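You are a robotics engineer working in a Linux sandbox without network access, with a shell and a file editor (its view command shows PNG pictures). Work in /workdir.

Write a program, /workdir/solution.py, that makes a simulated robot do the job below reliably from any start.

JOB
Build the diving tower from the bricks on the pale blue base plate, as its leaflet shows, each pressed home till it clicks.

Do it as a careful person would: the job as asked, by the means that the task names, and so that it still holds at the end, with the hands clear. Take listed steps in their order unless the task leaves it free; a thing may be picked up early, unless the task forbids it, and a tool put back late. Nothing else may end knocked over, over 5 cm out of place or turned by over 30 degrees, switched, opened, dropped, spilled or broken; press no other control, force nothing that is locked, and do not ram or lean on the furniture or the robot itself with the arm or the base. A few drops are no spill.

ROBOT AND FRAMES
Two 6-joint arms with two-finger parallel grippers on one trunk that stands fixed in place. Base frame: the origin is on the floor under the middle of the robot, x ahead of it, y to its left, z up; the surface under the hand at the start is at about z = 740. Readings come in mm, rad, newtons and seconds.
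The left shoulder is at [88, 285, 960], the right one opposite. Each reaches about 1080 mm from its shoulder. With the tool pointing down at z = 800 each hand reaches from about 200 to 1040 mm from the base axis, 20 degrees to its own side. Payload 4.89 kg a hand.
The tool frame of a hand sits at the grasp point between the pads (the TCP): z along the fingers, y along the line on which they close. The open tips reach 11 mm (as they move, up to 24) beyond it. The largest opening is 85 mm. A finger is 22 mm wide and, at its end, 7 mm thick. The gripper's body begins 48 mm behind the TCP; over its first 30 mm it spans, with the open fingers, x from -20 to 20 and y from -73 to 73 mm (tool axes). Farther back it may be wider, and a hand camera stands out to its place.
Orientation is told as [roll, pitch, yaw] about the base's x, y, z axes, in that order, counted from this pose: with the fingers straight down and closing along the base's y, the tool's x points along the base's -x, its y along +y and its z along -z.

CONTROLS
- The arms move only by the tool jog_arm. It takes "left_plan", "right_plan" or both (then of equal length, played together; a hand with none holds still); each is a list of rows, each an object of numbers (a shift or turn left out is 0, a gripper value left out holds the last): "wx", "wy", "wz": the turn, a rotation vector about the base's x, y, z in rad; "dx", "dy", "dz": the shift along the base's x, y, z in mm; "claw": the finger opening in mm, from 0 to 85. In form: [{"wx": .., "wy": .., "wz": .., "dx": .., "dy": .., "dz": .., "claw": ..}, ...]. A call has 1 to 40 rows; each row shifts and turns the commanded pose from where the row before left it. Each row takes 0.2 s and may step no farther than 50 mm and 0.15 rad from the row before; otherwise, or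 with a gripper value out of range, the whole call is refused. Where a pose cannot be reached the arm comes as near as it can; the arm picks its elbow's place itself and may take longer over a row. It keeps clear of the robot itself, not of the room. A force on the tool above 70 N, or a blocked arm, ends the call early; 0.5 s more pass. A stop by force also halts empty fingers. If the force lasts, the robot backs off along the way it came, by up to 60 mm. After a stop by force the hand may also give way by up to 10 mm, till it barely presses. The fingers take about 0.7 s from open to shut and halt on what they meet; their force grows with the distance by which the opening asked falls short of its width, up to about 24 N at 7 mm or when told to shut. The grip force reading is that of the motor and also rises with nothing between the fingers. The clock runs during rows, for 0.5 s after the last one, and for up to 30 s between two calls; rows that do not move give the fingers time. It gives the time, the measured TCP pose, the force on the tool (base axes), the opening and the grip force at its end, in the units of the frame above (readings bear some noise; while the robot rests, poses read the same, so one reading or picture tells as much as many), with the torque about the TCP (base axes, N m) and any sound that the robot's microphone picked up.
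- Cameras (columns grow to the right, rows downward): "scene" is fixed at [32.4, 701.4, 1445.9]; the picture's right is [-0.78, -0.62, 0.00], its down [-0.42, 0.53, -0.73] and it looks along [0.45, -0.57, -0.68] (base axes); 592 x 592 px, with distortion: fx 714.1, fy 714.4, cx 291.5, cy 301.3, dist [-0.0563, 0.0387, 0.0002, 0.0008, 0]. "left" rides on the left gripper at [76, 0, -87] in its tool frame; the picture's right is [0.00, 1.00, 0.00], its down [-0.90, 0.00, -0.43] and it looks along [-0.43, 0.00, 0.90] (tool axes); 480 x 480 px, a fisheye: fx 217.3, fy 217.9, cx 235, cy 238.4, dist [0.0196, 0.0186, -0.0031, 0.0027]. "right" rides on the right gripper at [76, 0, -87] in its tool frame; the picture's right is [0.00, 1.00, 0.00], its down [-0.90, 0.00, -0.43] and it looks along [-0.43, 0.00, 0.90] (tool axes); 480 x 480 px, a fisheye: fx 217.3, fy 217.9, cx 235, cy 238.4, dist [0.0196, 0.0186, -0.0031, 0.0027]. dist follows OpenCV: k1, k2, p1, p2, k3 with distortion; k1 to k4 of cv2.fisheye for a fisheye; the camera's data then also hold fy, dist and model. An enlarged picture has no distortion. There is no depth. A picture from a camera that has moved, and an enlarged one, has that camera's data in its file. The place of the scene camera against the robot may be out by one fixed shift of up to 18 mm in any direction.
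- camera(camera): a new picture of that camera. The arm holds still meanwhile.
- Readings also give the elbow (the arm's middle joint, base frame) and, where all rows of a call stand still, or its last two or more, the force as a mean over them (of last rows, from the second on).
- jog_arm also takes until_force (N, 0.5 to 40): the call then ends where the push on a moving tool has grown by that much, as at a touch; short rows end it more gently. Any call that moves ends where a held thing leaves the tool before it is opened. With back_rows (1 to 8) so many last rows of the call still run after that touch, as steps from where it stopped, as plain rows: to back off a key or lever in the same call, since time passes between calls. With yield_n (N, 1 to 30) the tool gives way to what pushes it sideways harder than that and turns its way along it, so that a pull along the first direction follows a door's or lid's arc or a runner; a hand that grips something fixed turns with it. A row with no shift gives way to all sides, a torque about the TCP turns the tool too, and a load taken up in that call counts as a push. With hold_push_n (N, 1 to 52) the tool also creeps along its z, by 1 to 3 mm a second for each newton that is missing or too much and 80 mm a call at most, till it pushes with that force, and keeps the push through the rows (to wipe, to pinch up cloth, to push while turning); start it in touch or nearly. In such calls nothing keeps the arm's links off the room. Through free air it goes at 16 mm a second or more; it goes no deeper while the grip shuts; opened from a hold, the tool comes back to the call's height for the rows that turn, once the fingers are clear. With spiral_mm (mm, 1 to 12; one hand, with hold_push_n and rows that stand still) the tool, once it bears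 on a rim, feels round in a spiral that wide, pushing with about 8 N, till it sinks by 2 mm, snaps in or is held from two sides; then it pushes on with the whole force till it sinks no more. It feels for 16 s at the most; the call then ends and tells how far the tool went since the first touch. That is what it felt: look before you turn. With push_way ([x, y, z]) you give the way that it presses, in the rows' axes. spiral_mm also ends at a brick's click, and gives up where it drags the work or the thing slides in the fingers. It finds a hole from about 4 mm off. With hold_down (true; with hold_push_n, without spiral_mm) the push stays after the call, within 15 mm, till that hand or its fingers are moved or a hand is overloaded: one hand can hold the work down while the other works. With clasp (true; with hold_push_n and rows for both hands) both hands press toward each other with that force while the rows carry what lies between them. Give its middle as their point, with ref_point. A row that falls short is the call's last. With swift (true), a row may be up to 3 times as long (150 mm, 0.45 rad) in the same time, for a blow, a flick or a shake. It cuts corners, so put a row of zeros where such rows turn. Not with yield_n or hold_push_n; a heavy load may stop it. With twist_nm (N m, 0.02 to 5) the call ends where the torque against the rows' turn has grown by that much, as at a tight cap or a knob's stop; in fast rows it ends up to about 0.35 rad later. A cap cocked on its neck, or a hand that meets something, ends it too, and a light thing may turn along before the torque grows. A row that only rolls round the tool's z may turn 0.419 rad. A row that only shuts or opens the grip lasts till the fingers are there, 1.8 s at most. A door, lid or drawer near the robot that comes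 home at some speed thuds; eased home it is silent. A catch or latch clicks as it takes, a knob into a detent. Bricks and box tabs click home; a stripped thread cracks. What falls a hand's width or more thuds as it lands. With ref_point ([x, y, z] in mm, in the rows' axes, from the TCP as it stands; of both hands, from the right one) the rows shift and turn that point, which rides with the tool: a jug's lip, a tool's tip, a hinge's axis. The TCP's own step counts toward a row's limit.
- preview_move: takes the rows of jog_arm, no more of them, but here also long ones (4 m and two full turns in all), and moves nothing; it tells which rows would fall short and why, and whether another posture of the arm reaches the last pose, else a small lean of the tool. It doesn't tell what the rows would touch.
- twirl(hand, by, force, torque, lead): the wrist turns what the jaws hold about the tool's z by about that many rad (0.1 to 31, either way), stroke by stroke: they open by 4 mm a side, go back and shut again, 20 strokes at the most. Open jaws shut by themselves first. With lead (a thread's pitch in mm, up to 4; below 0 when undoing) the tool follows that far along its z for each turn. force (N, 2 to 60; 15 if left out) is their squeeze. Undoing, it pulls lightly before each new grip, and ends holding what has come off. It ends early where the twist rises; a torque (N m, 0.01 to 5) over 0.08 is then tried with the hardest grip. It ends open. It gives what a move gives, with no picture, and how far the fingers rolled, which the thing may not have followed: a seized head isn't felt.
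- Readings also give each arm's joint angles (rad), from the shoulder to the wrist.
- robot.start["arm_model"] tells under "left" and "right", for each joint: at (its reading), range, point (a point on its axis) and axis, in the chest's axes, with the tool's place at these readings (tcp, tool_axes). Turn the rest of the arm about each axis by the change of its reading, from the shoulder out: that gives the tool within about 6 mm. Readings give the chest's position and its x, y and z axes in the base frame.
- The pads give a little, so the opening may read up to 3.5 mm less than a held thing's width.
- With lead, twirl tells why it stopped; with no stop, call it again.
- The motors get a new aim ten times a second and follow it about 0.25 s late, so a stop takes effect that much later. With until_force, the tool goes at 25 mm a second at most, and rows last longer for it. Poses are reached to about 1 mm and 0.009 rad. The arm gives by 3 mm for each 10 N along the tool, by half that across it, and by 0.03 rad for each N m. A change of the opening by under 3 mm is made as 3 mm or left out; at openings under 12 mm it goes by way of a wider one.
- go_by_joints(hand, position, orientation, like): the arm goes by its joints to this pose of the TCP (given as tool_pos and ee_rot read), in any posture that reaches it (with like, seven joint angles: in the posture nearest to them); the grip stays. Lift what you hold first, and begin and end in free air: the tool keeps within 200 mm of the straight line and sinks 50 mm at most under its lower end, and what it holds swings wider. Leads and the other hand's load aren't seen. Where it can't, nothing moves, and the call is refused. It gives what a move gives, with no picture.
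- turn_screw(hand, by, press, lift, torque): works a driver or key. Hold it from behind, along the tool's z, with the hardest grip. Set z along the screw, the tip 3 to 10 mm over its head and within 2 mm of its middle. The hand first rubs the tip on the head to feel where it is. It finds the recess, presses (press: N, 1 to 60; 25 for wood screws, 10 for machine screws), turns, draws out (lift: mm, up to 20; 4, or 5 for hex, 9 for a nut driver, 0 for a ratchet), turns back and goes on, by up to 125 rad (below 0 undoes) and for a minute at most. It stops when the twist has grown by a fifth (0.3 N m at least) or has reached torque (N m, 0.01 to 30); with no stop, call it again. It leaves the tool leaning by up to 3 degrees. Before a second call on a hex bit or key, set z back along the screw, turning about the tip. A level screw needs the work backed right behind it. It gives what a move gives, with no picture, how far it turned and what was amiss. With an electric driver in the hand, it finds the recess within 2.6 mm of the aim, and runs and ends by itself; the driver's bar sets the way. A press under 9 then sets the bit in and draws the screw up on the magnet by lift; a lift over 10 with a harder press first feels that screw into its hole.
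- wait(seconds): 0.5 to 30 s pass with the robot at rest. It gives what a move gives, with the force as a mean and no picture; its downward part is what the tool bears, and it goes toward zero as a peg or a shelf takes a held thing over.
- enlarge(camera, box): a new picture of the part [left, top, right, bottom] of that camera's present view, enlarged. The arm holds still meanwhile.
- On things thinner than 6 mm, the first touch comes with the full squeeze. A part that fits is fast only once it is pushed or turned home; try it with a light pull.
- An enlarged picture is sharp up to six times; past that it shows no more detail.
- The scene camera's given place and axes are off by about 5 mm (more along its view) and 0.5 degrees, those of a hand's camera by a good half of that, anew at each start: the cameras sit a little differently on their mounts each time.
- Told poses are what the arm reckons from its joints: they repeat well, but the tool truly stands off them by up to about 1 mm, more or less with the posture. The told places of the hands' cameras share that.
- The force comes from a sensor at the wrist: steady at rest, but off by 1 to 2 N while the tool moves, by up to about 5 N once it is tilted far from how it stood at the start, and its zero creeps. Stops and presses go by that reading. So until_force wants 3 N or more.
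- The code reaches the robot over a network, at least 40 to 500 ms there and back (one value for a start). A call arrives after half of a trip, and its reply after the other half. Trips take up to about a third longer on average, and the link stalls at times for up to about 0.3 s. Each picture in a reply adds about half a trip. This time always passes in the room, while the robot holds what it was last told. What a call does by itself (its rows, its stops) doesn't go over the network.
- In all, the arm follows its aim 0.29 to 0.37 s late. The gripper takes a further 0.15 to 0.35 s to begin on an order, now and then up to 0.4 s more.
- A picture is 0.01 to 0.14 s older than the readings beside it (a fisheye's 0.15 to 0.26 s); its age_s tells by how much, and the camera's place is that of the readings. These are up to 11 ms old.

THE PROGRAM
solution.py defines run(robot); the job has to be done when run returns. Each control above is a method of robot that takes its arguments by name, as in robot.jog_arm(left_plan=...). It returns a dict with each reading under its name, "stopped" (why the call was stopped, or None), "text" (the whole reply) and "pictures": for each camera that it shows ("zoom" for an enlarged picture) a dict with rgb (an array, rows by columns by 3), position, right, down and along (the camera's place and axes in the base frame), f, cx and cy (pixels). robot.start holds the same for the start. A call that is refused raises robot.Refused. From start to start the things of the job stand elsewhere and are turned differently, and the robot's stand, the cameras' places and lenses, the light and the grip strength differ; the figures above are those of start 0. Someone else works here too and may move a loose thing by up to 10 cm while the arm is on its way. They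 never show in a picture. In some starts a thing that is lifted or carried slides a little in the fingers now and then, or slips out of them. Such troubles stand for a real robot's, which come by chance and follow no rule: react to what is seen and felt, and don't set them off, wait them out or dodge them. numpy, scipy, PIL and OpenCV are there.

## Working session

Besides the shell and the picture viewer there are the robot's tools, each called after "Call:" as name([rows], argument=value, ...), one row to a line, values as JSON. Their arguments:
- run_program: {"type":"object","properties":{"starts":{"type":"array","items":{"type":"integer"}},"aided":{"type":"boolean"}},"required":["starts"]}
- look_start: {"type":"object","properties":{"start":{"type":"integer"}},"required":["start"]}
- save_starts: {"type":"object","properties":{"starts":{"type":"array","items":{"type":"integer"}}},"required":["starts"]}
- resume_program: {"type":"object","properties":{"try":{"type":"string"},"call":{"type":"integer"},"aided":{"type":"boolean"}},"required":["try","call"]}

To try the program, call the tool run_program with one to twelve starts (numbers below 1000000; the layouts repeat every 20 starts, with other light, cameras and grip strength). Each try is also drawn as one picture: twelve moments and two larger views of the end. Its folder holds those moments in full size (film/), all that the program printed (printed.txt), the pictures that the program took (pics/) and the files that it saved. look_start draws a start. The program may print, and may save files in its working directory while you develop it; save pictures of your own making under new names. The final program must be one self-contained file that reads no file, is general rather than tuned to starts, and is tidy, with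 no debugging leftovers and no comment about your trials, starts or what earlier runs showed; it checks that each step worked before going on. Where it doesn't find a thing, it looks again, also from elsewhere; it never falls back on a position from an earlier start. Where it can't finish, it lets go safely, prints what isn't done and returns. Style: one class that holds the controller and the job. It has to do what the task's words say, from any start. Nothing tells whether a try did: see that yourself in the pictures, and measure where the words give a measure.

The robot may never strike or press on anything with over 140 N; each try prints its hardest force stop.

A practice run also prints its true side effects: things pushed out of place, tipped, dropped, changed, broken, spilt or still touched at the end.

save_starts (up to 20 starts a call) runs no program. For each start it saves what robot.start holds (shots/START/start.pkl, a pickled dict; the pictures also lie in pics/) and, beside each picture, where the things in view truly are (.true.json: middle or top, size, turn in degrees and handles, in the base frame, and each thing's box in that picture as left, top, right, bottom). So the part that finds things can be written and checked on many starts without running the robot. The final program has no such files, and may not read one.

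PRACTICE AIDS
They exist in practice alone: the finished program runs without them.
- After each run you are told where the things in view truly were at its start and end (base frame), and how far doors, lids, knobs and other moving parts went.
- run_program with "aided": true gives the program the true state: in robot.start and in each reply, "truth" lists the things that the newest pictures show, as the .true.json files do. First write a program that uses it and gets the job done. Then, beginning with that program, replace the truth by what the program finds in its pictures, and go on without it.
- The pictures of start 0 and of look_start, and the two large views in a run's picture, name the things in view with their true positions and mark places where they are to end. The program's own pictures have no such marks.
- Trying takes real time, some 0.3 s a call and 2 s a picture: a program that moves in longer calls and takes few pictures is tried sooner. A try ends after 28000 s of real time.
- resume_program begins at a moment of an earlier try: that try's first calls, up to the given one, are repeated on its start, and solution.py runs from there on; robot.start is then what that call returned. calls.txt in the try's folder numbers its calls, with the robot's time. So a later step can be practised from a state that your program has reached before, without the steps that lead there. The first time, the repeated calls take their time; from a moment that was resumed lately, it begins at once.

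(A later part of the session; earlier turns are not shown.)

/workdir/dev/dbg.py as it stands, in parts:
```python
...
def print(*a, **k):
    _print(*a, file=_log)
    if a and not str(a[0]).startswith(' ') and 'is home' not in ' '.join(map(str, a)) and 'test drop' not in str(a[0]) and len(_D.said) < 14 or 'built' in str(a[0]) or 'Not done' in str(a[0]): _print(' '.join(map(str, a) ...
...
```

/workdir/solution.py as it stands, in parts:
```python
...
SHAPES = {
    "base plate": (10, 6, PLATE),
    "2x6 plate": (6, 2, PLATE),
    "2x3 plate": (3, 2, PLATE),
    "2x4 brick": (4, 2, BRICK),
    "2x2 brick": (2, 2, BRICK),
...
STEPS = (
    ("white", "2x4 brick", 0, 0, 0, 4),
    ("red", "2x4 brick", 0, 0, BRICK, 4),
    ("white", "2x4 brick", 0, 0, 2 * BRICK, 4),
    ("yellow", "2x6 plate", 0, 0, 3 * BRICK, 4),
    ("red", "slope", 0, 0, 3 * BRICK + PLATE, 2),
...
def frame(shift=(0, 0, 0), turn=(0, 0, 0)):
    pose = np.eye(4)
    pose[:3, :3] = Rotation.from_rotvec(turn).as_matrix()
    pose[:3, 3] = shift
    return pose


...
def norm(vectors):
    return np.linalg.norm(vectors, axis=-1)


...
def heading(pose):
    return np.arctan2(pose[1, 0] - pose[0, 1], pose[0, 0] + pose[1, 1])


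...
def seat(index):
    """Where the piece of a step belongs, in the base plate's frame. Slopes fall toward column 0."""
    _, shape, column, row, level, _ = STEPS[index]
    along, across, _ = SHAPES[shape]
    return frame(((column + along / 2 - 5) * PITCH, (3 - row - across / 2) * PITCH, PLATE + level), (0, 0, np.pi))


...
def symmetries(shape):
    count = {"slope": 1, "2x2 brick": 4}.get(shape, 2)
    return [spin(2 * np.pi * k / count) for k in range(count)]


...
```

Call:
run_program(starts=[100,101,102,103,104,105,106,107,108,109], aided=false)

```text
start 100: the program ran to its end; ended at 696 s after 425 calls; force stops 0; side effects: none; picture: runs/023_start100/film.png
truly, at the start (base frame, mm): light blue base plate middle [442.0, 85.0, 751.0], turned 151.0 degrees; white two-by-four brick middle [301.0, 21.0, 758.0], turned -121.0 degrees; red two-by-four brick middle [455.0, 437.0, 752.0], turned 73.0 degrees; white two-by-four brick middle [611.0, 375.0, 752.0], turned 82.0 degrees; yellow two-by-six building plate middle [447.0, 311.0, 751.0], turned -90.0 degrees; red two-by-two sloped brick middle [602.0, 119.0, 756.0], turned 145.0 degrees; red two-by-four brick middle [367.0, -221.0, 758.0], turned 147.0 degrees; yellow two-by-six building plate middle [291.0, -110.0, 751.0], turned -102.0 degrees; orange two-by-three building plate middle [517.0, -226.0, 751.0], turned 92.0 degrees; green two-by-two brick middle [368.0, 221.0, 758.0], turned -180.0 degrees; green two-by-two sloped brick middle [405.0, -122.0, 758.0], turned 46.0 degrees; diving tower leaflet middle [783.0, 61.0, 873.0], turned -90.0 degrees; brick work board middle [440.0, 70.0, 743.0], turned -90.0 degrees; tower staircase middle [575.0, -450.0,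 775.0], turned -90.0 degrees
truly, at the end (base frame, mm): light blue base plate middle [435.0, 88.0, 751.0], turned 151.0 degrees; white two-by-four brick middle [409.0, 139.0, 764.0], turned 151.0 degrees; red two-by-four brick middle [378.0, 83.0, 764.0], turned 151.0 degrees; white two-by-four brick middle [409.0, 139.0, 803.0], turned 151.0 degrees; yellow two-by-six building plate middle [423.0, 131.0, 815.0], turned 151.0 degrees; red two-by-two sloped brick middle [395.0, 147.0, 828.0], turned 151.0 degrees; red two-by-four brick middle [409.0, 139.0, 783.0], turned 151.0 degrees; yellow two-by-six building plate middle [392.0, 75.0, 777.0], turned 151.0 degrees; orange two-by-three building plate middle [469.0, 33.0, 758.0], turned 151.0 degrees; green two-by-two brick middle [507.0, 85.0, 764.0], turned -119.0 degrees; green two-by-two sloped brick middle [507.0, 85.0, 783.0], turned 151.0 degrees
The white 2x4 brick is home.
The red 2x4 brick is home.
The white 2x4 brick is home.
The yellow 2x6 plate is home.
The red slope is home.
The red 2x4 brick is home.
The yellow 2x6 plate is home.
The orange 2x3 plate is home.
The green 2x2 brick is home.
Trying anew: the green slope isn't where it was last seen.
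The green slope is home.
The diving tower is built.

start 101: the program ran to its end; ended at 548 s after 486 calls; force stops 0; side effects: none; picture: runs/023_start101/film.png
truly, at the start (base frame, mm): light blue base plate middle [451.0, -30.0, 751.0], turned -89.0 degrees; white two-by-four brick middle [445.0, -240.0, 758.0], turned 164.0 degrees; red two-by-four brick middle [418.0, 336.0, 752.0], turned 171.0 degrees; white two-by-four brick middle [516.0, 275.0, 757.0], turned 84.0 degrees; yellow two-by-six building plate middle [341.0, 56.0, 751.0], turned -122.0 degrees; red two-by-two sloped brick middle [556.0, -1.0, 758.0], turned -15.0 degrees; red two-by-four brick middle [311.0, -251.0, 758.0], turned 9.0 degrees; yellow two-by-six building plate middle [284.0, -150.0, 750.0], turned -109.0 degrees; orange two-by-three building plate middle [558.0, -279.0, 751.0], turned 175.0 degrees; green two-by-two brick middle [463.0, 177.0, 758.0], turned -47.0 degrees; green two-by-two sloped brick middle [506.0, -401.0, 752.0], turned 33.0 degrees; diving tower leaflet middle [767.0, 28.0, 873.0], turned -78.0 degrees; brick work board middle [440.0, -30.0, 743.0], turned -90.0 degrees; tower staircase middle [575.0, -550.0, 775.0], turned -90.0 degrees; water chute middle [738.0, -617.0, 788.0], turned -90.0 degrees; slide tower middle [575.0, -630.0, 781.0], turned -90.0 degrees
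truly, at the end (base frame, mm): light blue base plate middle [445.0, -29.0, 751.0], turned -90.0 degrees; white two-by-four brick middle [477.0, 19.0, 764.0], turned -90.0 degrees; red two-by-four brick middle [413.0, 19.0, 764.0], turned 90.0 degrees; white two-by-four brick middle [477.0, 19.0, 803.0], turned 90.0 degrees; yellow two-by-six building plate middle [413.0, 3.0, 777.0], turned -90.0 degrees; red two-by-two sloped brick middle [477.0, 35.0, 828.0], turned 90.0 degrees; red two-by-four brick middle [477.0, 19.0, 783.0], turned -90.0 degrees; yellow two-by-six building plate middle [477.0, 3.0, 815.0], turned -90.0 degrees; orange two-by-three building plate middle [414.0, -85.0, 758.0], turned -90.0 degrees; green two-by-two brick middle [478.0, -92.0, 764.0], turned -90.0 degrees; green two-by-two sloped brick middle [478.0, -93.0, 783.0], turned 90.0 degrees
The white 2x4 brick is home.
The red 2x4 brick is home.
The white 2x4 brick is home.
The yellow 2x6 plate is home.
The red slope is home.
Trying anew: the red 2x4 brick slipped out of the fingers.
The red 2x4 brick is home.
The yellow 2x6 plate is home.
Trying anew: the orange 2x3 plate isn't where it was last seen.
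Trying anew: the orange 2x3 plate isn't seen to sit well in the hand.
Trying anew: the orange 2x3 plate isn't seen to sit well in the hand.
The orange 2x3 plate is home.
The green 2x2 brick is home.
The green slope is home.
The diving tower is built.

start 102: the program ran to its end; ended at 586 s after 496 calls; force stops 0; side effects: none; picture: runs/023_start102/film.png
truly, at the start (base frame, mm): light blue base plate middle [488.0, 156.0, 751.0], turned 177.0 degrees; white two-by-four brick middle [334.0, 124.0, 756.0], turned -42.0 degrees; red two-by-four brick middle [550.0, 380.0, 758.0], turned -106.0 degrees; white two-by-four brick middle [652.0, 128.0, 758.0], turned -49.0 degrees; yellow two-by-six building plate middle [555.0, 272.0, 751.0], turned 28.0 degrees; red two-by-two sloped brick middle [606.0, 364.0, 758.0], turned 17.0 degrees; red two-by-four brick middle [572.0, -237.0, 752.0], turned 7.0 degrees; yellow two-by-six building plate middle [394.0, -66.0, 751.0], turned -92.0 degrees; orange two-by-three building plate middle [598.0, -78.0, 751.0], turned 24.0 degrees; green two-by-two brick middle [431.0, 328.0, 758.0], turned -82.0 degrees; green two-by-two sloped brick middle [334.0, -103.0, 758.0], turned 31.0 degrees; tower staircase middle [625.0, -400.0, 775.0], turned -90.0 degrees; water chute middle [788.0, -467.0, 788.0], turned -90.0 degrees; slide tower middle [625.0, -480.0, 781.0], turned -90.0 degrees; beaded lane line middle [725.0, -475.0, 763.0], turned -90.0 degrees; wooden parts holder middle [760.0, -475.0, 784.0], turned -90.0 degrees
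truly, at the end (base frame, mm): light blue base plate middle [485.0, 155.0, 751.0], turned 177.0 degrees; white two-by-four brick middle [532.0, 121.0, 764.0], turned -3.0 degrees; red two-by-four brick middle [535.0, 185.0, 764.0], turned 177.0 degrees; white two-by-four brick middle [532.0, 121.0, 802.0], turned -3.0 degrees; yellow two-by-six building plate middle [519.0, 185.0, 777.0], turned -3.0 degrees; red two-by-two sloped brick middle [548.0, 120.0, 828.0], turned -3.0 degrees; red two-by-four brick middle [532.0, 121.0, 783.0], turned -3.0 degrees; yellow two-by-six building plate middle [516.0, 122.0, 815.0], turned 177.0 degrees; orange two-by-three building plate middle [431.0, 190.0, 758.0], turned -3.0 degrees; green two-by-two brick middle [420.0, 126.0, 764.0], turned -93.0 degrees; green two-by-two sloped brick middle [420.0, 126.0, 783.0], turned -3.0 degrees
The white 2x4 brick is home.
The red 2x4 brick is home.
The white 2x4 brick is home.
The yellow 2x6 plate is home.
The red slope is home.
Trying anew: the red 2x4 brick wasn't caught by the fingers.
The red 2x4 brick is home.
The yellow 2x6 plate is home.
The orange 2x3 plate is home.
The green 2x2 brick is home.
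The green slope is home.
The diving tower is built.

start 103: the program ran to its end; ended at 547 s after 418 calls; force stops 0; side effects: none; picture: runs/023_start103/film.png
truly, at the start (base frame, mm): light blue base plate middle [489.0, 123.0, 751.0], turned -91.0 degrees; white two-by-four brick middle [369.0, -33.0, 758.0], turned 159.0 degrees; red two-by-four brick middle [426.0, 416.0, 758.0], turned 143.0 degrees; white two-by-four brick middle [641.0, 378.0, 757.0], turned 84.0 degrees; yellow two-by-six building plate middle [550.0, 394.0, 751.0], turned 15.0 degrees; red two-by-two sloped brick middle [619.0, 69.0, 758.0], turned 100.0 degrees; red two-by-four brick middle [576.0, -197.0, 756.0], turned -135.0 degrees; yellow two-by-six building plate middle [341.0, 208.0, 751.0], turned 107.0 degrees; orange two-by-three building plate middle [664.0, 248.0, 745.0], turned -161.0 degrees; green two-by-two brick middle [318.0, 354.0, 755.0], turned -109.0 degrees; green two-by-two sloped brick middle [357.0, -133.0, 758.0], turned 162.0 degrees; brick work board middle [478.0, 123.0, 743.0], turned -92.0 degrees; diving tower leaflet middle [828.0, 35.0, 873.0], turned -91.0 degrees
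truly, at the end (base frame, mm): light blue base plate middle [487.0, 124.0, 751.0], turned -91.0 degrees; white two-by-four brick middle [454.0, 77.0, 764.0], turned -91.0 degrees; red two-by-four brick middle [518.0, 75.0, 764.0], turned 89.0 degrees; white two-by-four brick middle [454.0, 77.0, 803.0], turned 89.0 degrees; yellow two-by-six building plate middle [455.0, 93.0, 815.0], turned -91.0 degrees; red two-by-two sloped brick middle [454.0, 61.0, 828.0], turned -91.0 degrees; red two-by-four brick middle [454.0, 77.0, 783.0], turned -91.0 degrees; yellow two-by-six building plate middle [518.0, 91.0, 777.0], turned -91.0 degrees; orange two-by-three building plate middle [521.0, 179.0, 758.0], turned 89.0 degrees; green two-by-two brick middle [457.0, 189.0, 764.0], turned -1.0 degrees; green two-by-two sloped brick middle [457.0, 189.0, 783.0], turned -92.0 degrees
The white 2x4 brick is home.
The red 2x4 brick is home.
The white 2x4 brick is home.
The yellow 2x6 plate is home.
The red slope is home.
The red 2x4 brick is home.
The yellow 2x6 plate is home.
The orange 2x3 plate is home.
The green 2x2 brick is home.
The green slope is home.
The diving tower is built.

start 104: the program ran to its end; ended at 687 s after 479 calls; force stops 0; side effects: none; picture: runs/023_start104/film.png
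truly, at the start (base frame, mm): light blue base plate middle [500.0, 23.0, 751.0], turned -89.0 degrees; white two-by-four brick middle [506.0, -129.0, 758.0], turned -27.0 degrees; red two-by-four brick middle [378.0, 322.0, 758.0], turned 96.0 degrees; white two-by-four brick middle [636.0, 246.0, 758.0], turned 80.0 degrees; yellow two-by-six building plate middle [430.0, 353.0, 749.0], turned -92.0 degrees; red two-by-two sloped brick middle [598.0, 49.0, 758.0], turned 124.0 degrees; red two-by-four brick middle [478.0, -216.0, 758.0], turned -4.0 degrees; yellow two-by-six building plate middle [337.0, 86.0, 751.0], turned -23.0 degrees; orange two-by-three building plate middle [640.0, -158.0, 751.0], turned 151.0 degrees; green two-by-two brick middle [387.0, 200.0, 758.0], turned 101.0 degrees; green two-by-two sloped brick middle [480.0, -318.0, 752.0], turned -4.0 degrees; diving tower leaflet middle [830.0, 106.0, 873.0], turned -78.0 degrees; brick work board middle [489.0, 23.0, 743.0], turned -90.0 degrees; tower staircase middle [625.0, -500.0, 775.0], turned -90.0 degrees; slide tower middle [625.0, -580.0, 781.0], turned -90.0 degrees
truly, at the end (base frame, mm): light blue base plate middle [495.0, 26.0, 751.0], turned -89.0 degrees; white two-by-four brick middle [526.0, 74.0, 764.0], turned -89.0 degrees; red two-by-four brick middle [462.0, 74.0, 764.0], turned 91.0 degrees; white two-by-four brick middle [526.0, 74.0, 803.0], turned 90.0 degrees; yellow two-by-six building plate middle [462.0, 58.0, 777.0], turned 91.0 degrees; red two-by-two sloped brick middle [526.0, 90.0, 828.0], turned 91.0 degrees; red two-by-four brick middle [526.0, 74.0, 783.0], turned -90.0 degrees; yellow two-by-six building plate middle [526.0, 58.0, 815.0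], turned -90.0 degrees; orange two-by-three building plate middle [463.0, -30.0, 758.0], turned -89.0 degrees; green two-by-two brick middle [527.0, -38.0, 764.0], turned 91.0 degrees; green two-by-two sloped brick middle [527.0, -38.0, 783.0], turned 91.0 degrees
The white 2x4 brick is home.
The red 2x4 brick is home.
The white 2x4 brick is home.
The yellow 2x6 plate is home.
The red slope is home.
The red 2x4 brick is home.
The yellow 2x6 plate is home.
The orange 2x3 plate is home.
The green 2x2 brick is home.
The green slope is home.
The diving tower is built.

start 105: the program ran to its end; ended at 578 s after 489 calls; force stops 0; side effects: none; picture: runs/023_start105/film.png
truly, at the start (base frame, mm): light blue base plate middle [376.0, 171.0, 751.0], turned -176.0 degrees; white two-by-four brick middle [362.0, -134.0, 758.0], turned 139.0 degrees; red two-by-four brick middle [279.0, 307.0, 758.0], turned -121.0 degrees; white two-by-four brick middle [551.0, 197.0, 756.0], turned 11.0 degrees; yellow two-by-six building plate middle [248.0, 175.0, 751.0], turned 90.0 degrees; red two-by-two sloped brick middle [499.0, 127.0, 758.0], turned 54.0 degrees; red two-by-four brick middle [218.0, 9.0, 755.0], turned -105.0 degrees; yellow two-by-six building plate middle [338.0, -264.0, 748.0], turned 148.0 degrees; orange two-by-three building plate middle [503.0, -166.0, 751.0], turned 94.0 degrees; green two-by-two brick middle [357.0, 427.0, 752.0], turned -106.0 degrees; green two-by-two sloped brick middle [222.0, -108.0, 755.0], turned 61.0 degrees; diving tower leaflet middle [724.0, 60.0, 873.0], turned -83.0 degrees; brick work board middle [390.0, 70.0, 743.0], turned -90.0 degrees
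truly, at the end (base frame, mm): light blue base plate middle [372.0, 169.0, 751.0], turned -174.0 degrees; white two-by-four brick middle [423.0, 142.0, 764.0], turned -174.0 degrees; red two-by-four brick middle [423.0, 142.0, 783.0], turned -174.0 degrees; white two-by-four brick middle [423.0, 142.0, 803.0], turned 6.0 degrees; yellow two-by-six building plate middle [400.0, 204.0, 777.0], turned 6.0 degrees; red two-by-two sloped brick middle [439.0, 144.0, 828.0], turned 6.0 degrees; red two-by-four brick middle [416.0, 206.0, 764.0], turned -174.0 degrees; yellow two-by-six building plate middle [407.0, 141.0, 815.0], turned -174.0 degrees; orange two-by-three building plate middle [313.0, 195.0, 758.0], turned 6.0 degrees; green two-by-two brick middle [311.0, 131.0, 764.0], turned -84.0 degrees; green two-by-two sloped brick middle [311.0, 131.0, 783.0], turned 6.0 degrees
The white 2x4 brick is home.
The red 2x4 brick is home.
The white 2x4 brick is home.
The yellow 2x6 plate is home.
The red slope is home.
The red 2x4 brick is home.
The yellow 2x6 plate is home.
The orange 2x3 plate is home.
The green 2x2 brick is home.
Trying anew: the green slope slipped out of the fingers.
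The green slope is home.
The diving tower is built.

start 106: the program ran to its end; ended at 527 s after 429 calls; force stops 0; side effects: none; picture: runs/023_start106/film.png
truly, at the start (base frame, mm): light blue base plate middle [414.0, 117.0, 751.0], turned 63.0 degrees; white two-by-four brick middle [277.0, 154.0, 758.0], turned 15.0 degrees; red two-by-four brick middle [312.0, 311.0, 758.0], turned -36.0 degrees; white two-by-four brick middle [574.0, 214.0, 757.0], turned 168.0 degrees; yellow two-by-six building plate middle [387.0, 436.0, 745.0], turned 174.0 degrees; red two-by-two sloped brick middle [549.0, 377.0, 758.0], turned -137.0 degrees; red two-by-four brick middle [284.0, 51.0, 758.0], turned 53.0 degrees; yellow two-by-six building plate middle [302.0, -136.0, 751.0], turned 71.0 degrees; orange two-by-three building plate middle [587.0, 78.0, 749.0], turned 46.0 degrees; green two-by-two brick middle [444.0, 280.0, 758.0], turned -45.0 degrees; green two-by-two sloped brick middle [362.0, -214.0, 758.0], turned -81.0 degrees; diving tower leaflet middle [740.0, -12.0, 873.0], turned -90.0 degrees; brick work board middle [423.0, 84.0, 743.0], turned -88.0 degrees
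truly, at the end (base frame, mm): light blue base plate middle [411.0, 118.0, 751.0], turned 62.0 degrees; white two-by-four brick middle [462.0, 145.0, 802.0], turned 62.0 degrees; red two-by-four brick middle [405.0, 175.0, 764.0], turned -118.0 degrees; white two-by-four brick middle [462.0, 145.0, 764.0], turned -118.0 degrees; yellow two-by-six building plate middle [398.0, 161.0, 777.0], turned -118.0 degrees; red two-by-two sloped brick middle [469.0, 159.0, 828.0], turned 62.0 degrees; red two-by-four brick middle [462.0, 145.0, 783.0], turned 62.0 degrees; yellow two-by-six building plate middle [454.0, 131.0, 815.0], turned 62.0 degrees; orange two-by-three building plate middle [356.0, 83.0, 758.0], turned 62.0 degrees; green two-by-two brick middle [409.0, 46.0, 764.0], turned -28.0 degrees; green two-by-two sloped brick middle [409.0, 46.0, 783.0], turned 62.0 degrees
The white 2x4 brick is home.
The red 2x4 brick is home.
The white 2x4 brick is home.
The yellow 2x6 plate is home.
The red slope is home.
The red 2x4 brick is home.
The yellow 2x6 plate is home.
The orange 2x3 plate is home.
Trying anew: the green 2x2 brick isn't where it was last seen.
The green 2x2 brick is home.
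The green slope is home.
The diving tower is built.

start 107: the program ran to its end; ended at 473 s after 414 calls; force stops 0; side effects: none; picture: runs/023_start107/film.png
truly, at the start (base frame, mm): light blue base plate middle [541.0, 81.0, 751.0], turned -99.0 degrees; white two-by-four brick middle [419.0, -46.0, 758.0], turned 53.0 degrees; red two-by-four brick middle [382.0, 201.0, 756.0], turned 102.0 degrees; white two-by-four brick middle [660.0, 75.0, 758.0], turned -3.0 degrees; yellow two-by-six building plate middle [394.0, 59.0, 751.0], turned -4.0 degrees; red two-by-two sloped brick middle [715.0, 233.0, 752.0], turned -73.0 degrees; red two-by-four brick middle [539.0, -106.0, 758.0], turned 49.0 degrees; yellow two-by-six building plate middle [423.0, -207.0, 751.0], turned -146.0 degrees; orange two-by-three building plate middle [641.0, -193.0, 751.0], turned -129.0 degrees; green two-by-two brick middle [568.0, 377.0, 752.0], turned -82.0 degrees; green two-by-two sloped brick middle [483.0, -289.0, 756.0], turned 18.0 degrees; brick work board middle [540.0, 20.0, 743.0], turned -90.0 degrees; tower staircase middle [675.0, -500.0, 775.0], turned -90.0 degrees; diving tower leaflet middle [871.0, -30.0, 873.0], turned -78.0 degrees; slide tower middle [675.0, -580.0, 781.0], turned -90.0 degrees
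truly, at the end (base frame, mm): light blue base plate middle [540.0, 83.0, 751.0], turned -99.0 degrees; white two-by-four brick middle [501.0, 40.0, 764.0], turned 81.0 degrees; red two-by-four brick middle [501.0, 40.0, 783.0], turned 81.0 degrees; white two-by-four brick middle [501.0, 40.0, 802.0], turned 81.0 degrees; yellow two-by-six building plate middle [566.0, 46.0, 777.0], turned -99.0 degrees; red two-by-two sloped brick middle [498.0, 25.0, 828.0], turned -99.0 degrees; red two-by-four brick middle [564.0, 30.0, 764.0], turned 81.0 degrees; yellow two-by-six building plate middle [503.0, 56.0, 815.0], turned -99.0 degrees; orange two-by-three building plate middle [580.0, 133.0, 758.0], turned -99.0 degrees; green two-by-two brick middle [518.0, 151.0, 764.0], turned 171.0 degrees; green two-by-two sloped brick middle [518.0, 151.0, 783.0], turned -99.0 degrees
The white 2x4 brick is home.
The red 2x4 brick is home.
The white 2x4 brick is home.
The yellow 2x6 plate is home.
The red slope is home.
The red 2x4 brick is home.
The yellow 2x6 plate is home.
The orange 2x3 plate is home.
The green 2x2 brick is home.
The green slope is home.
The diving tower is built.

start 108: the program ran to its end; ended at 498 s after 443 calls; force stops 0; side effects: none; picture: runs/023_start108/film.png
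truly, at the start (base frame, mm): light blue base plate middle [396.0, -22.0, 751.0], turned -104.0 degrees; white two-by-four brick middle [259.0, -89.0, 758.0], turned -10.0 degrees; red two-by-four brick middle [328.0, 282.0, 752.0], turned -161.0 degrees; white two-by-four brick middle [519.0, 133.0, 758.0], turned -88.0 degrees; yellow two-by-six building plate middle [270.0, -11.0, 751.0], turned -42.0 degrees; red two-by-two sloped brick middle [485.0, 231.0, 757.0], turned -121.0 degrees; red two-by-four brick middle [430.0, -192.0, 758.0], turned 83.0 degrees; yellow two-by-six building plate middle [260.0, -204.0, 751.0], turned -141.0 degrees; orange two-by-three building plate middle [544.0, -289.0, 750.0], turned 155.0 degrees; green two-by-two brick middle [354.0, 140.0, 758.0], turned -145.0 degrees; green two-by-two sloped brick middle [341.0, -319.0, 758.0], turned 137.0 degrees; diving tower leaflet middle [705.0, -186.0, 873.0], turned -96.0 degrees; tower staircase middle [525.0, -600.0, 775.0], turned -90.0 degrees; water chute middle [688.0, -667.0, 788.0], turned -90.0 degrees; slide tower middle [525.0, -680.0, 781.0], turned -90.0 degrees; beaded lane line middle [625.0, -675.0, 763.0], turned -90.0 degrees
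truly, at the end (base frame, mm): light blue base plate middle [394.0, -25.0, 751.0], turned -105.0 degrees; white two-by-four brick middle [437.0, 14.0, 764.0], turned 76.0 degrees; red two-by-four brick middle [375.0, 30.0, 764.0], turned 75.0 degrees; white two-by-four brick middle [437.0, 14.0, 803.0], turned -104.0 degrees; yellow two-by-six building plate middle [433.0, -2.0, 815.0], turned -104.0 degrees; red two-by-two sloped brick middle [441.0, 29.0, 828.0], turned 76.0 degrees; red two-by-four brick middle [437.0, 14.0, 783.0], turned 76.0 degrees; yellow two-by-six building plate middle [371.0, 14.0, 777.0], turned -105.0 degrees; orange two-by-three building plate middle [349.0, -71.0, 758.0], turned -105.0 degrees; green two-by-two brick middle [409.0, -95.0, 764.0], turned -105.0 degrees; green two-by-two sloped brick middle [409.0, -95.0, 783.0], turned 76.0 degrees
The white 2x4 brick is home.
The red 2x4 brick is home.
The white 2x4 brick is home.
The yellow 2x6 plate is home.
The red slope is home.
The red 2x4 brick is home.
The yellow 2x6 plate is home.
The orange 2x3 plate is home.
The green 2x2 brick is home.
Trying anew: the green slope isn't where it was last seen.
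The green slope is home.
The diving tower is built.

start 109: the program ran to its end; ended at 719 s after 479 calls; force stops 1, the hardest at 70 N; side effects: none; picture: runs/023_start109/film.png
truly, at the start (base frame, mm): light blue base plate middle [720.0, 173.0, 751.0], turned 20.0 degrees; white two-by-four brick middle [582.0, -86.0, 756.0], turned -112.0 degrees; red two-by-four brick middle [611.0, 2.0, 758.0], turned 85.0 degrees; white two-by-four brick middle [878.0, 108.0, 758.0], turned -75.0 degrees; yellow two-by-six building plate middle [607.0, 377.0, 745.0], turned 114.0 degrees; red two-by-two sloped brick middle [884.0, 325.0, 758.0], turned 35.0 degrees; red two-by-four brick middle [830.0, -353.0, 752.0], turned 122.0 degrees; yellow two-by-six building plate middle [591.0, 168.0, 751.0], turned -94.0 degrees; orange two-by-three building plate middle [904.0, -173.0, 749.0], turned 84.0 degrees; green two-by-two brick middle [810.0, 387.0, 752.0], turned 94.0 degrees; green two-by-two sloped brick middle [579.0, -200.0, 755.0], turned 11.0 degrees; tower staircase middle [875.0, -500.0, 775.0], turned -90.0 degrees; brick work board middle [741.0, 29.0, 743.0], turned -89.0 degrees; slide tower middle [875.0, -580.0, 781.0], turned -90.0 degrees
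truly, at the end (base frame, mm): light blue base plate middle [720.0, 171.0, 751.0], turned 19.0 degrees; white two-by-four brick middle [664.0, 185.0, 764.0], turned -161.0 degrees; red two-by-four brick middle [664.0, 185.0, 783.0], turned 19.0 degrees; white two-by-four brick middle [664.0, 185.0, 803.0], turned -161.0 degrees; yellow two-by-six building plate middle [679.0, 190.0, 815.0], turned -161.0 degrees; red two-by-two sloped brick middle [649.0, 179.0, 828.0], turned -161.0 degrees; red two-by-four brick middle [685.0, 125.0, 764.0], turned 19.0 degrees; yellow two-by-six building plate middle [701.0, 130.0, 777.0], turned 19.0 degrees; orange two-by-three building plate middle [784.0, 159.0, 758.0], turned -161.0 degrees; green two-by-two brick middle [770.0, 222.0, 764.0], turned 109.0 degrees; green two-by-two sloped brick middle [770.0, 222.0, 783.0], turned -160.0 degrees
The white 2x4 brick is home.
The red 2x4 brick is home.
The white 2x4 brick is home.
The yellow 2x6 plate is home.
The red slope is home.
The red 2x4 brick is home.
The yellow 2x6 plate is home.
The orange 2x3 plate is home.
The green 2x2 brick is home.
The green slope is home.
The diving tower is built.
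```

```bash
cd /workdir; cp solution.py dev/final_a.py; cmp solution.py runs/023_start109/solution.py && echo same; ls runs/023_start109; cat > dev/verify.py <<'E'
import sys, numpy as np
sys.path.insert(0,'/workdir/dev'); import sol as S
# order as in the reply: plate; white, red, white, yellow, red slope, red, yellow, orange, green, green slope (x y z turn)
KINDS=[S.STEPS[i][:2] for i in range(10)]
def check(name,text):
    v=np.array(text.split(),float).reshape(11,4); best=None
    for flip in (0,180):
        plate=S.frame((*v[0,:2],746),(0,0,np.radians(v[0,3]+flip))); worst=[0,0,0]; used=set()
        for i,st in enumerate(S.STEPS):
            home=plate@S.seat(i); c=home[:3,3]+(0,0,(S.SHAPES[st[1]][2]+S.STUD)/2)
            j=min((j for j in range(10) if KINDS[j]==st[:2] and j not in used),key=lambda j:S.norm(v[j+1,:3]-c)); used.add(j)
            per=360/len(S.symmetries(st[1])); a=(v[j+1,3]-np.degrees(S.heading(home))+per/2)%per-per/2
            worst=np.maximum(worst,[S.norm(v[j+1,:2]-c[:2]),abs(v[j+1,2]-c[2]),abs(a)])
        if best is None or worst[0]<best[0]: best=worst
    print(name,'worst xy %.1f mm, z %.1f mm, turn %.0f deg'%tuple(best))
for line in sys.stdin:
    if line.strip(): check(*line.split(':'))
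E
python3 dev/verify.py <<'E'
100: 435 88 751 151 409 139 764 151 378 83 764 151 409 139 803 151 423 131 815 151 395 147 828 151 409 139 783 151 392 75 777 151 469 33 758 151 507 85 764 -119 507 85 783 151
101: 445 -29 751 -90 477 19 764 -90 413 19 764 90 477 19 803 90 413 3 777 -90 477 35 828 90 477 19 783 -90 477 3 815 -90 414 -85 758 -90 478 -92 764 -90 478 -93 783 90
102: 485 155 751 177 532 121 764 -3 535 185 764 177 532 121 802 -3 519 185 777 -3 548 120 828 -3 532 121 783 -3 516 122 815 177 431 190 758 -3 420 126 764 -93 420 126 783 -3
103: 487 124 751 -91 454 77 764 -91 518 75 764 89 454 77 803 89 455 93 815 -91 454 61 828 -91 454 77 783 -91 518 91 777 -91 521 179 758 89 457 189 764 -1 457 189 783 -92
104: 495 26 751 -89 526 74 764 -89 462 74 764 91 526 74 803 90 462 58 777 91 526 90 828 91 526 74 783 -90 526 58 815 -90 463 -30 758 -89 527 -38 764 91 527 -38 783 91
105: 372 169 751 -174 423 142 764 -174 423 142 783 -174 423 142 803 6 400 204 777 6 439 144 828 6 416 206 764 -174 407 141 815 -174 313 195 758 6 311 131 764 -84 311 131 783 6
106: 411 118 751 62 462 145 802 62 405 175 764 -118 462 145 764 -118 398 161 777 -118 469 159 828 62 462 145 783 62 454 131 815 62 356 83 758 62 409 46 764 -28 409 46 783 62
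107: 540 83 751 -99 501 40 764 81 501 40 783 81 501 40 802 81 566 46 777 -99 498 25 828 -99 564 30 764 81 503 56 815 -99 580 133 758 -99 518 151 764 171 518 151 783 -99
108: 394 -25 751 -105 437 14 764 76 375 30 764 75 437 14 803 -104 433 -2 815 -104 441 29 828 76 437 14 783 76 371 14 777 -105 349 -71 758 -105 409 -95 764 -105 409 -95 783 76
109: 720 171 751 19 664 185 764 -161 664 185 783 19 664 185 803 -161 679 190 815 -161 649 179 828 -161 685 125 764 19 701 130 777 19 784 159 758 -161 770 222 764 109 770 222 783 -160
E
```

```text
same
calls.txt
film
film.png
pics
printed.txt
solution.py
100 worst xy 0.7 mm, z 0.5 mm, turn 0 deg
101 worst xy 1.4 mm, z 0.5 mm, turn 0 deg
102 worst xy 1.0 mm, z 0.5 mm, turn 0 deg
103 worst xy 1.1 mm, z 0.5 mm, turn 1 deg
104 worst xy 1.2 mm, z 0.5 mm, turn 1 deg
105 worst xy 0.9 mm, z 0.5 mm, turn 0 deg
106 worst xy 0.7 mm, z 0.5 mm, turn 0 deg
107 worst xy 0.7 mm, z 0.5 mm, turn 0 deg
108 worst xy 1.0 mm, z 0.5 mm, turn 1 deg
109 worst xy 1.4 mm, z 0.5 mm, turn 1 deg
```

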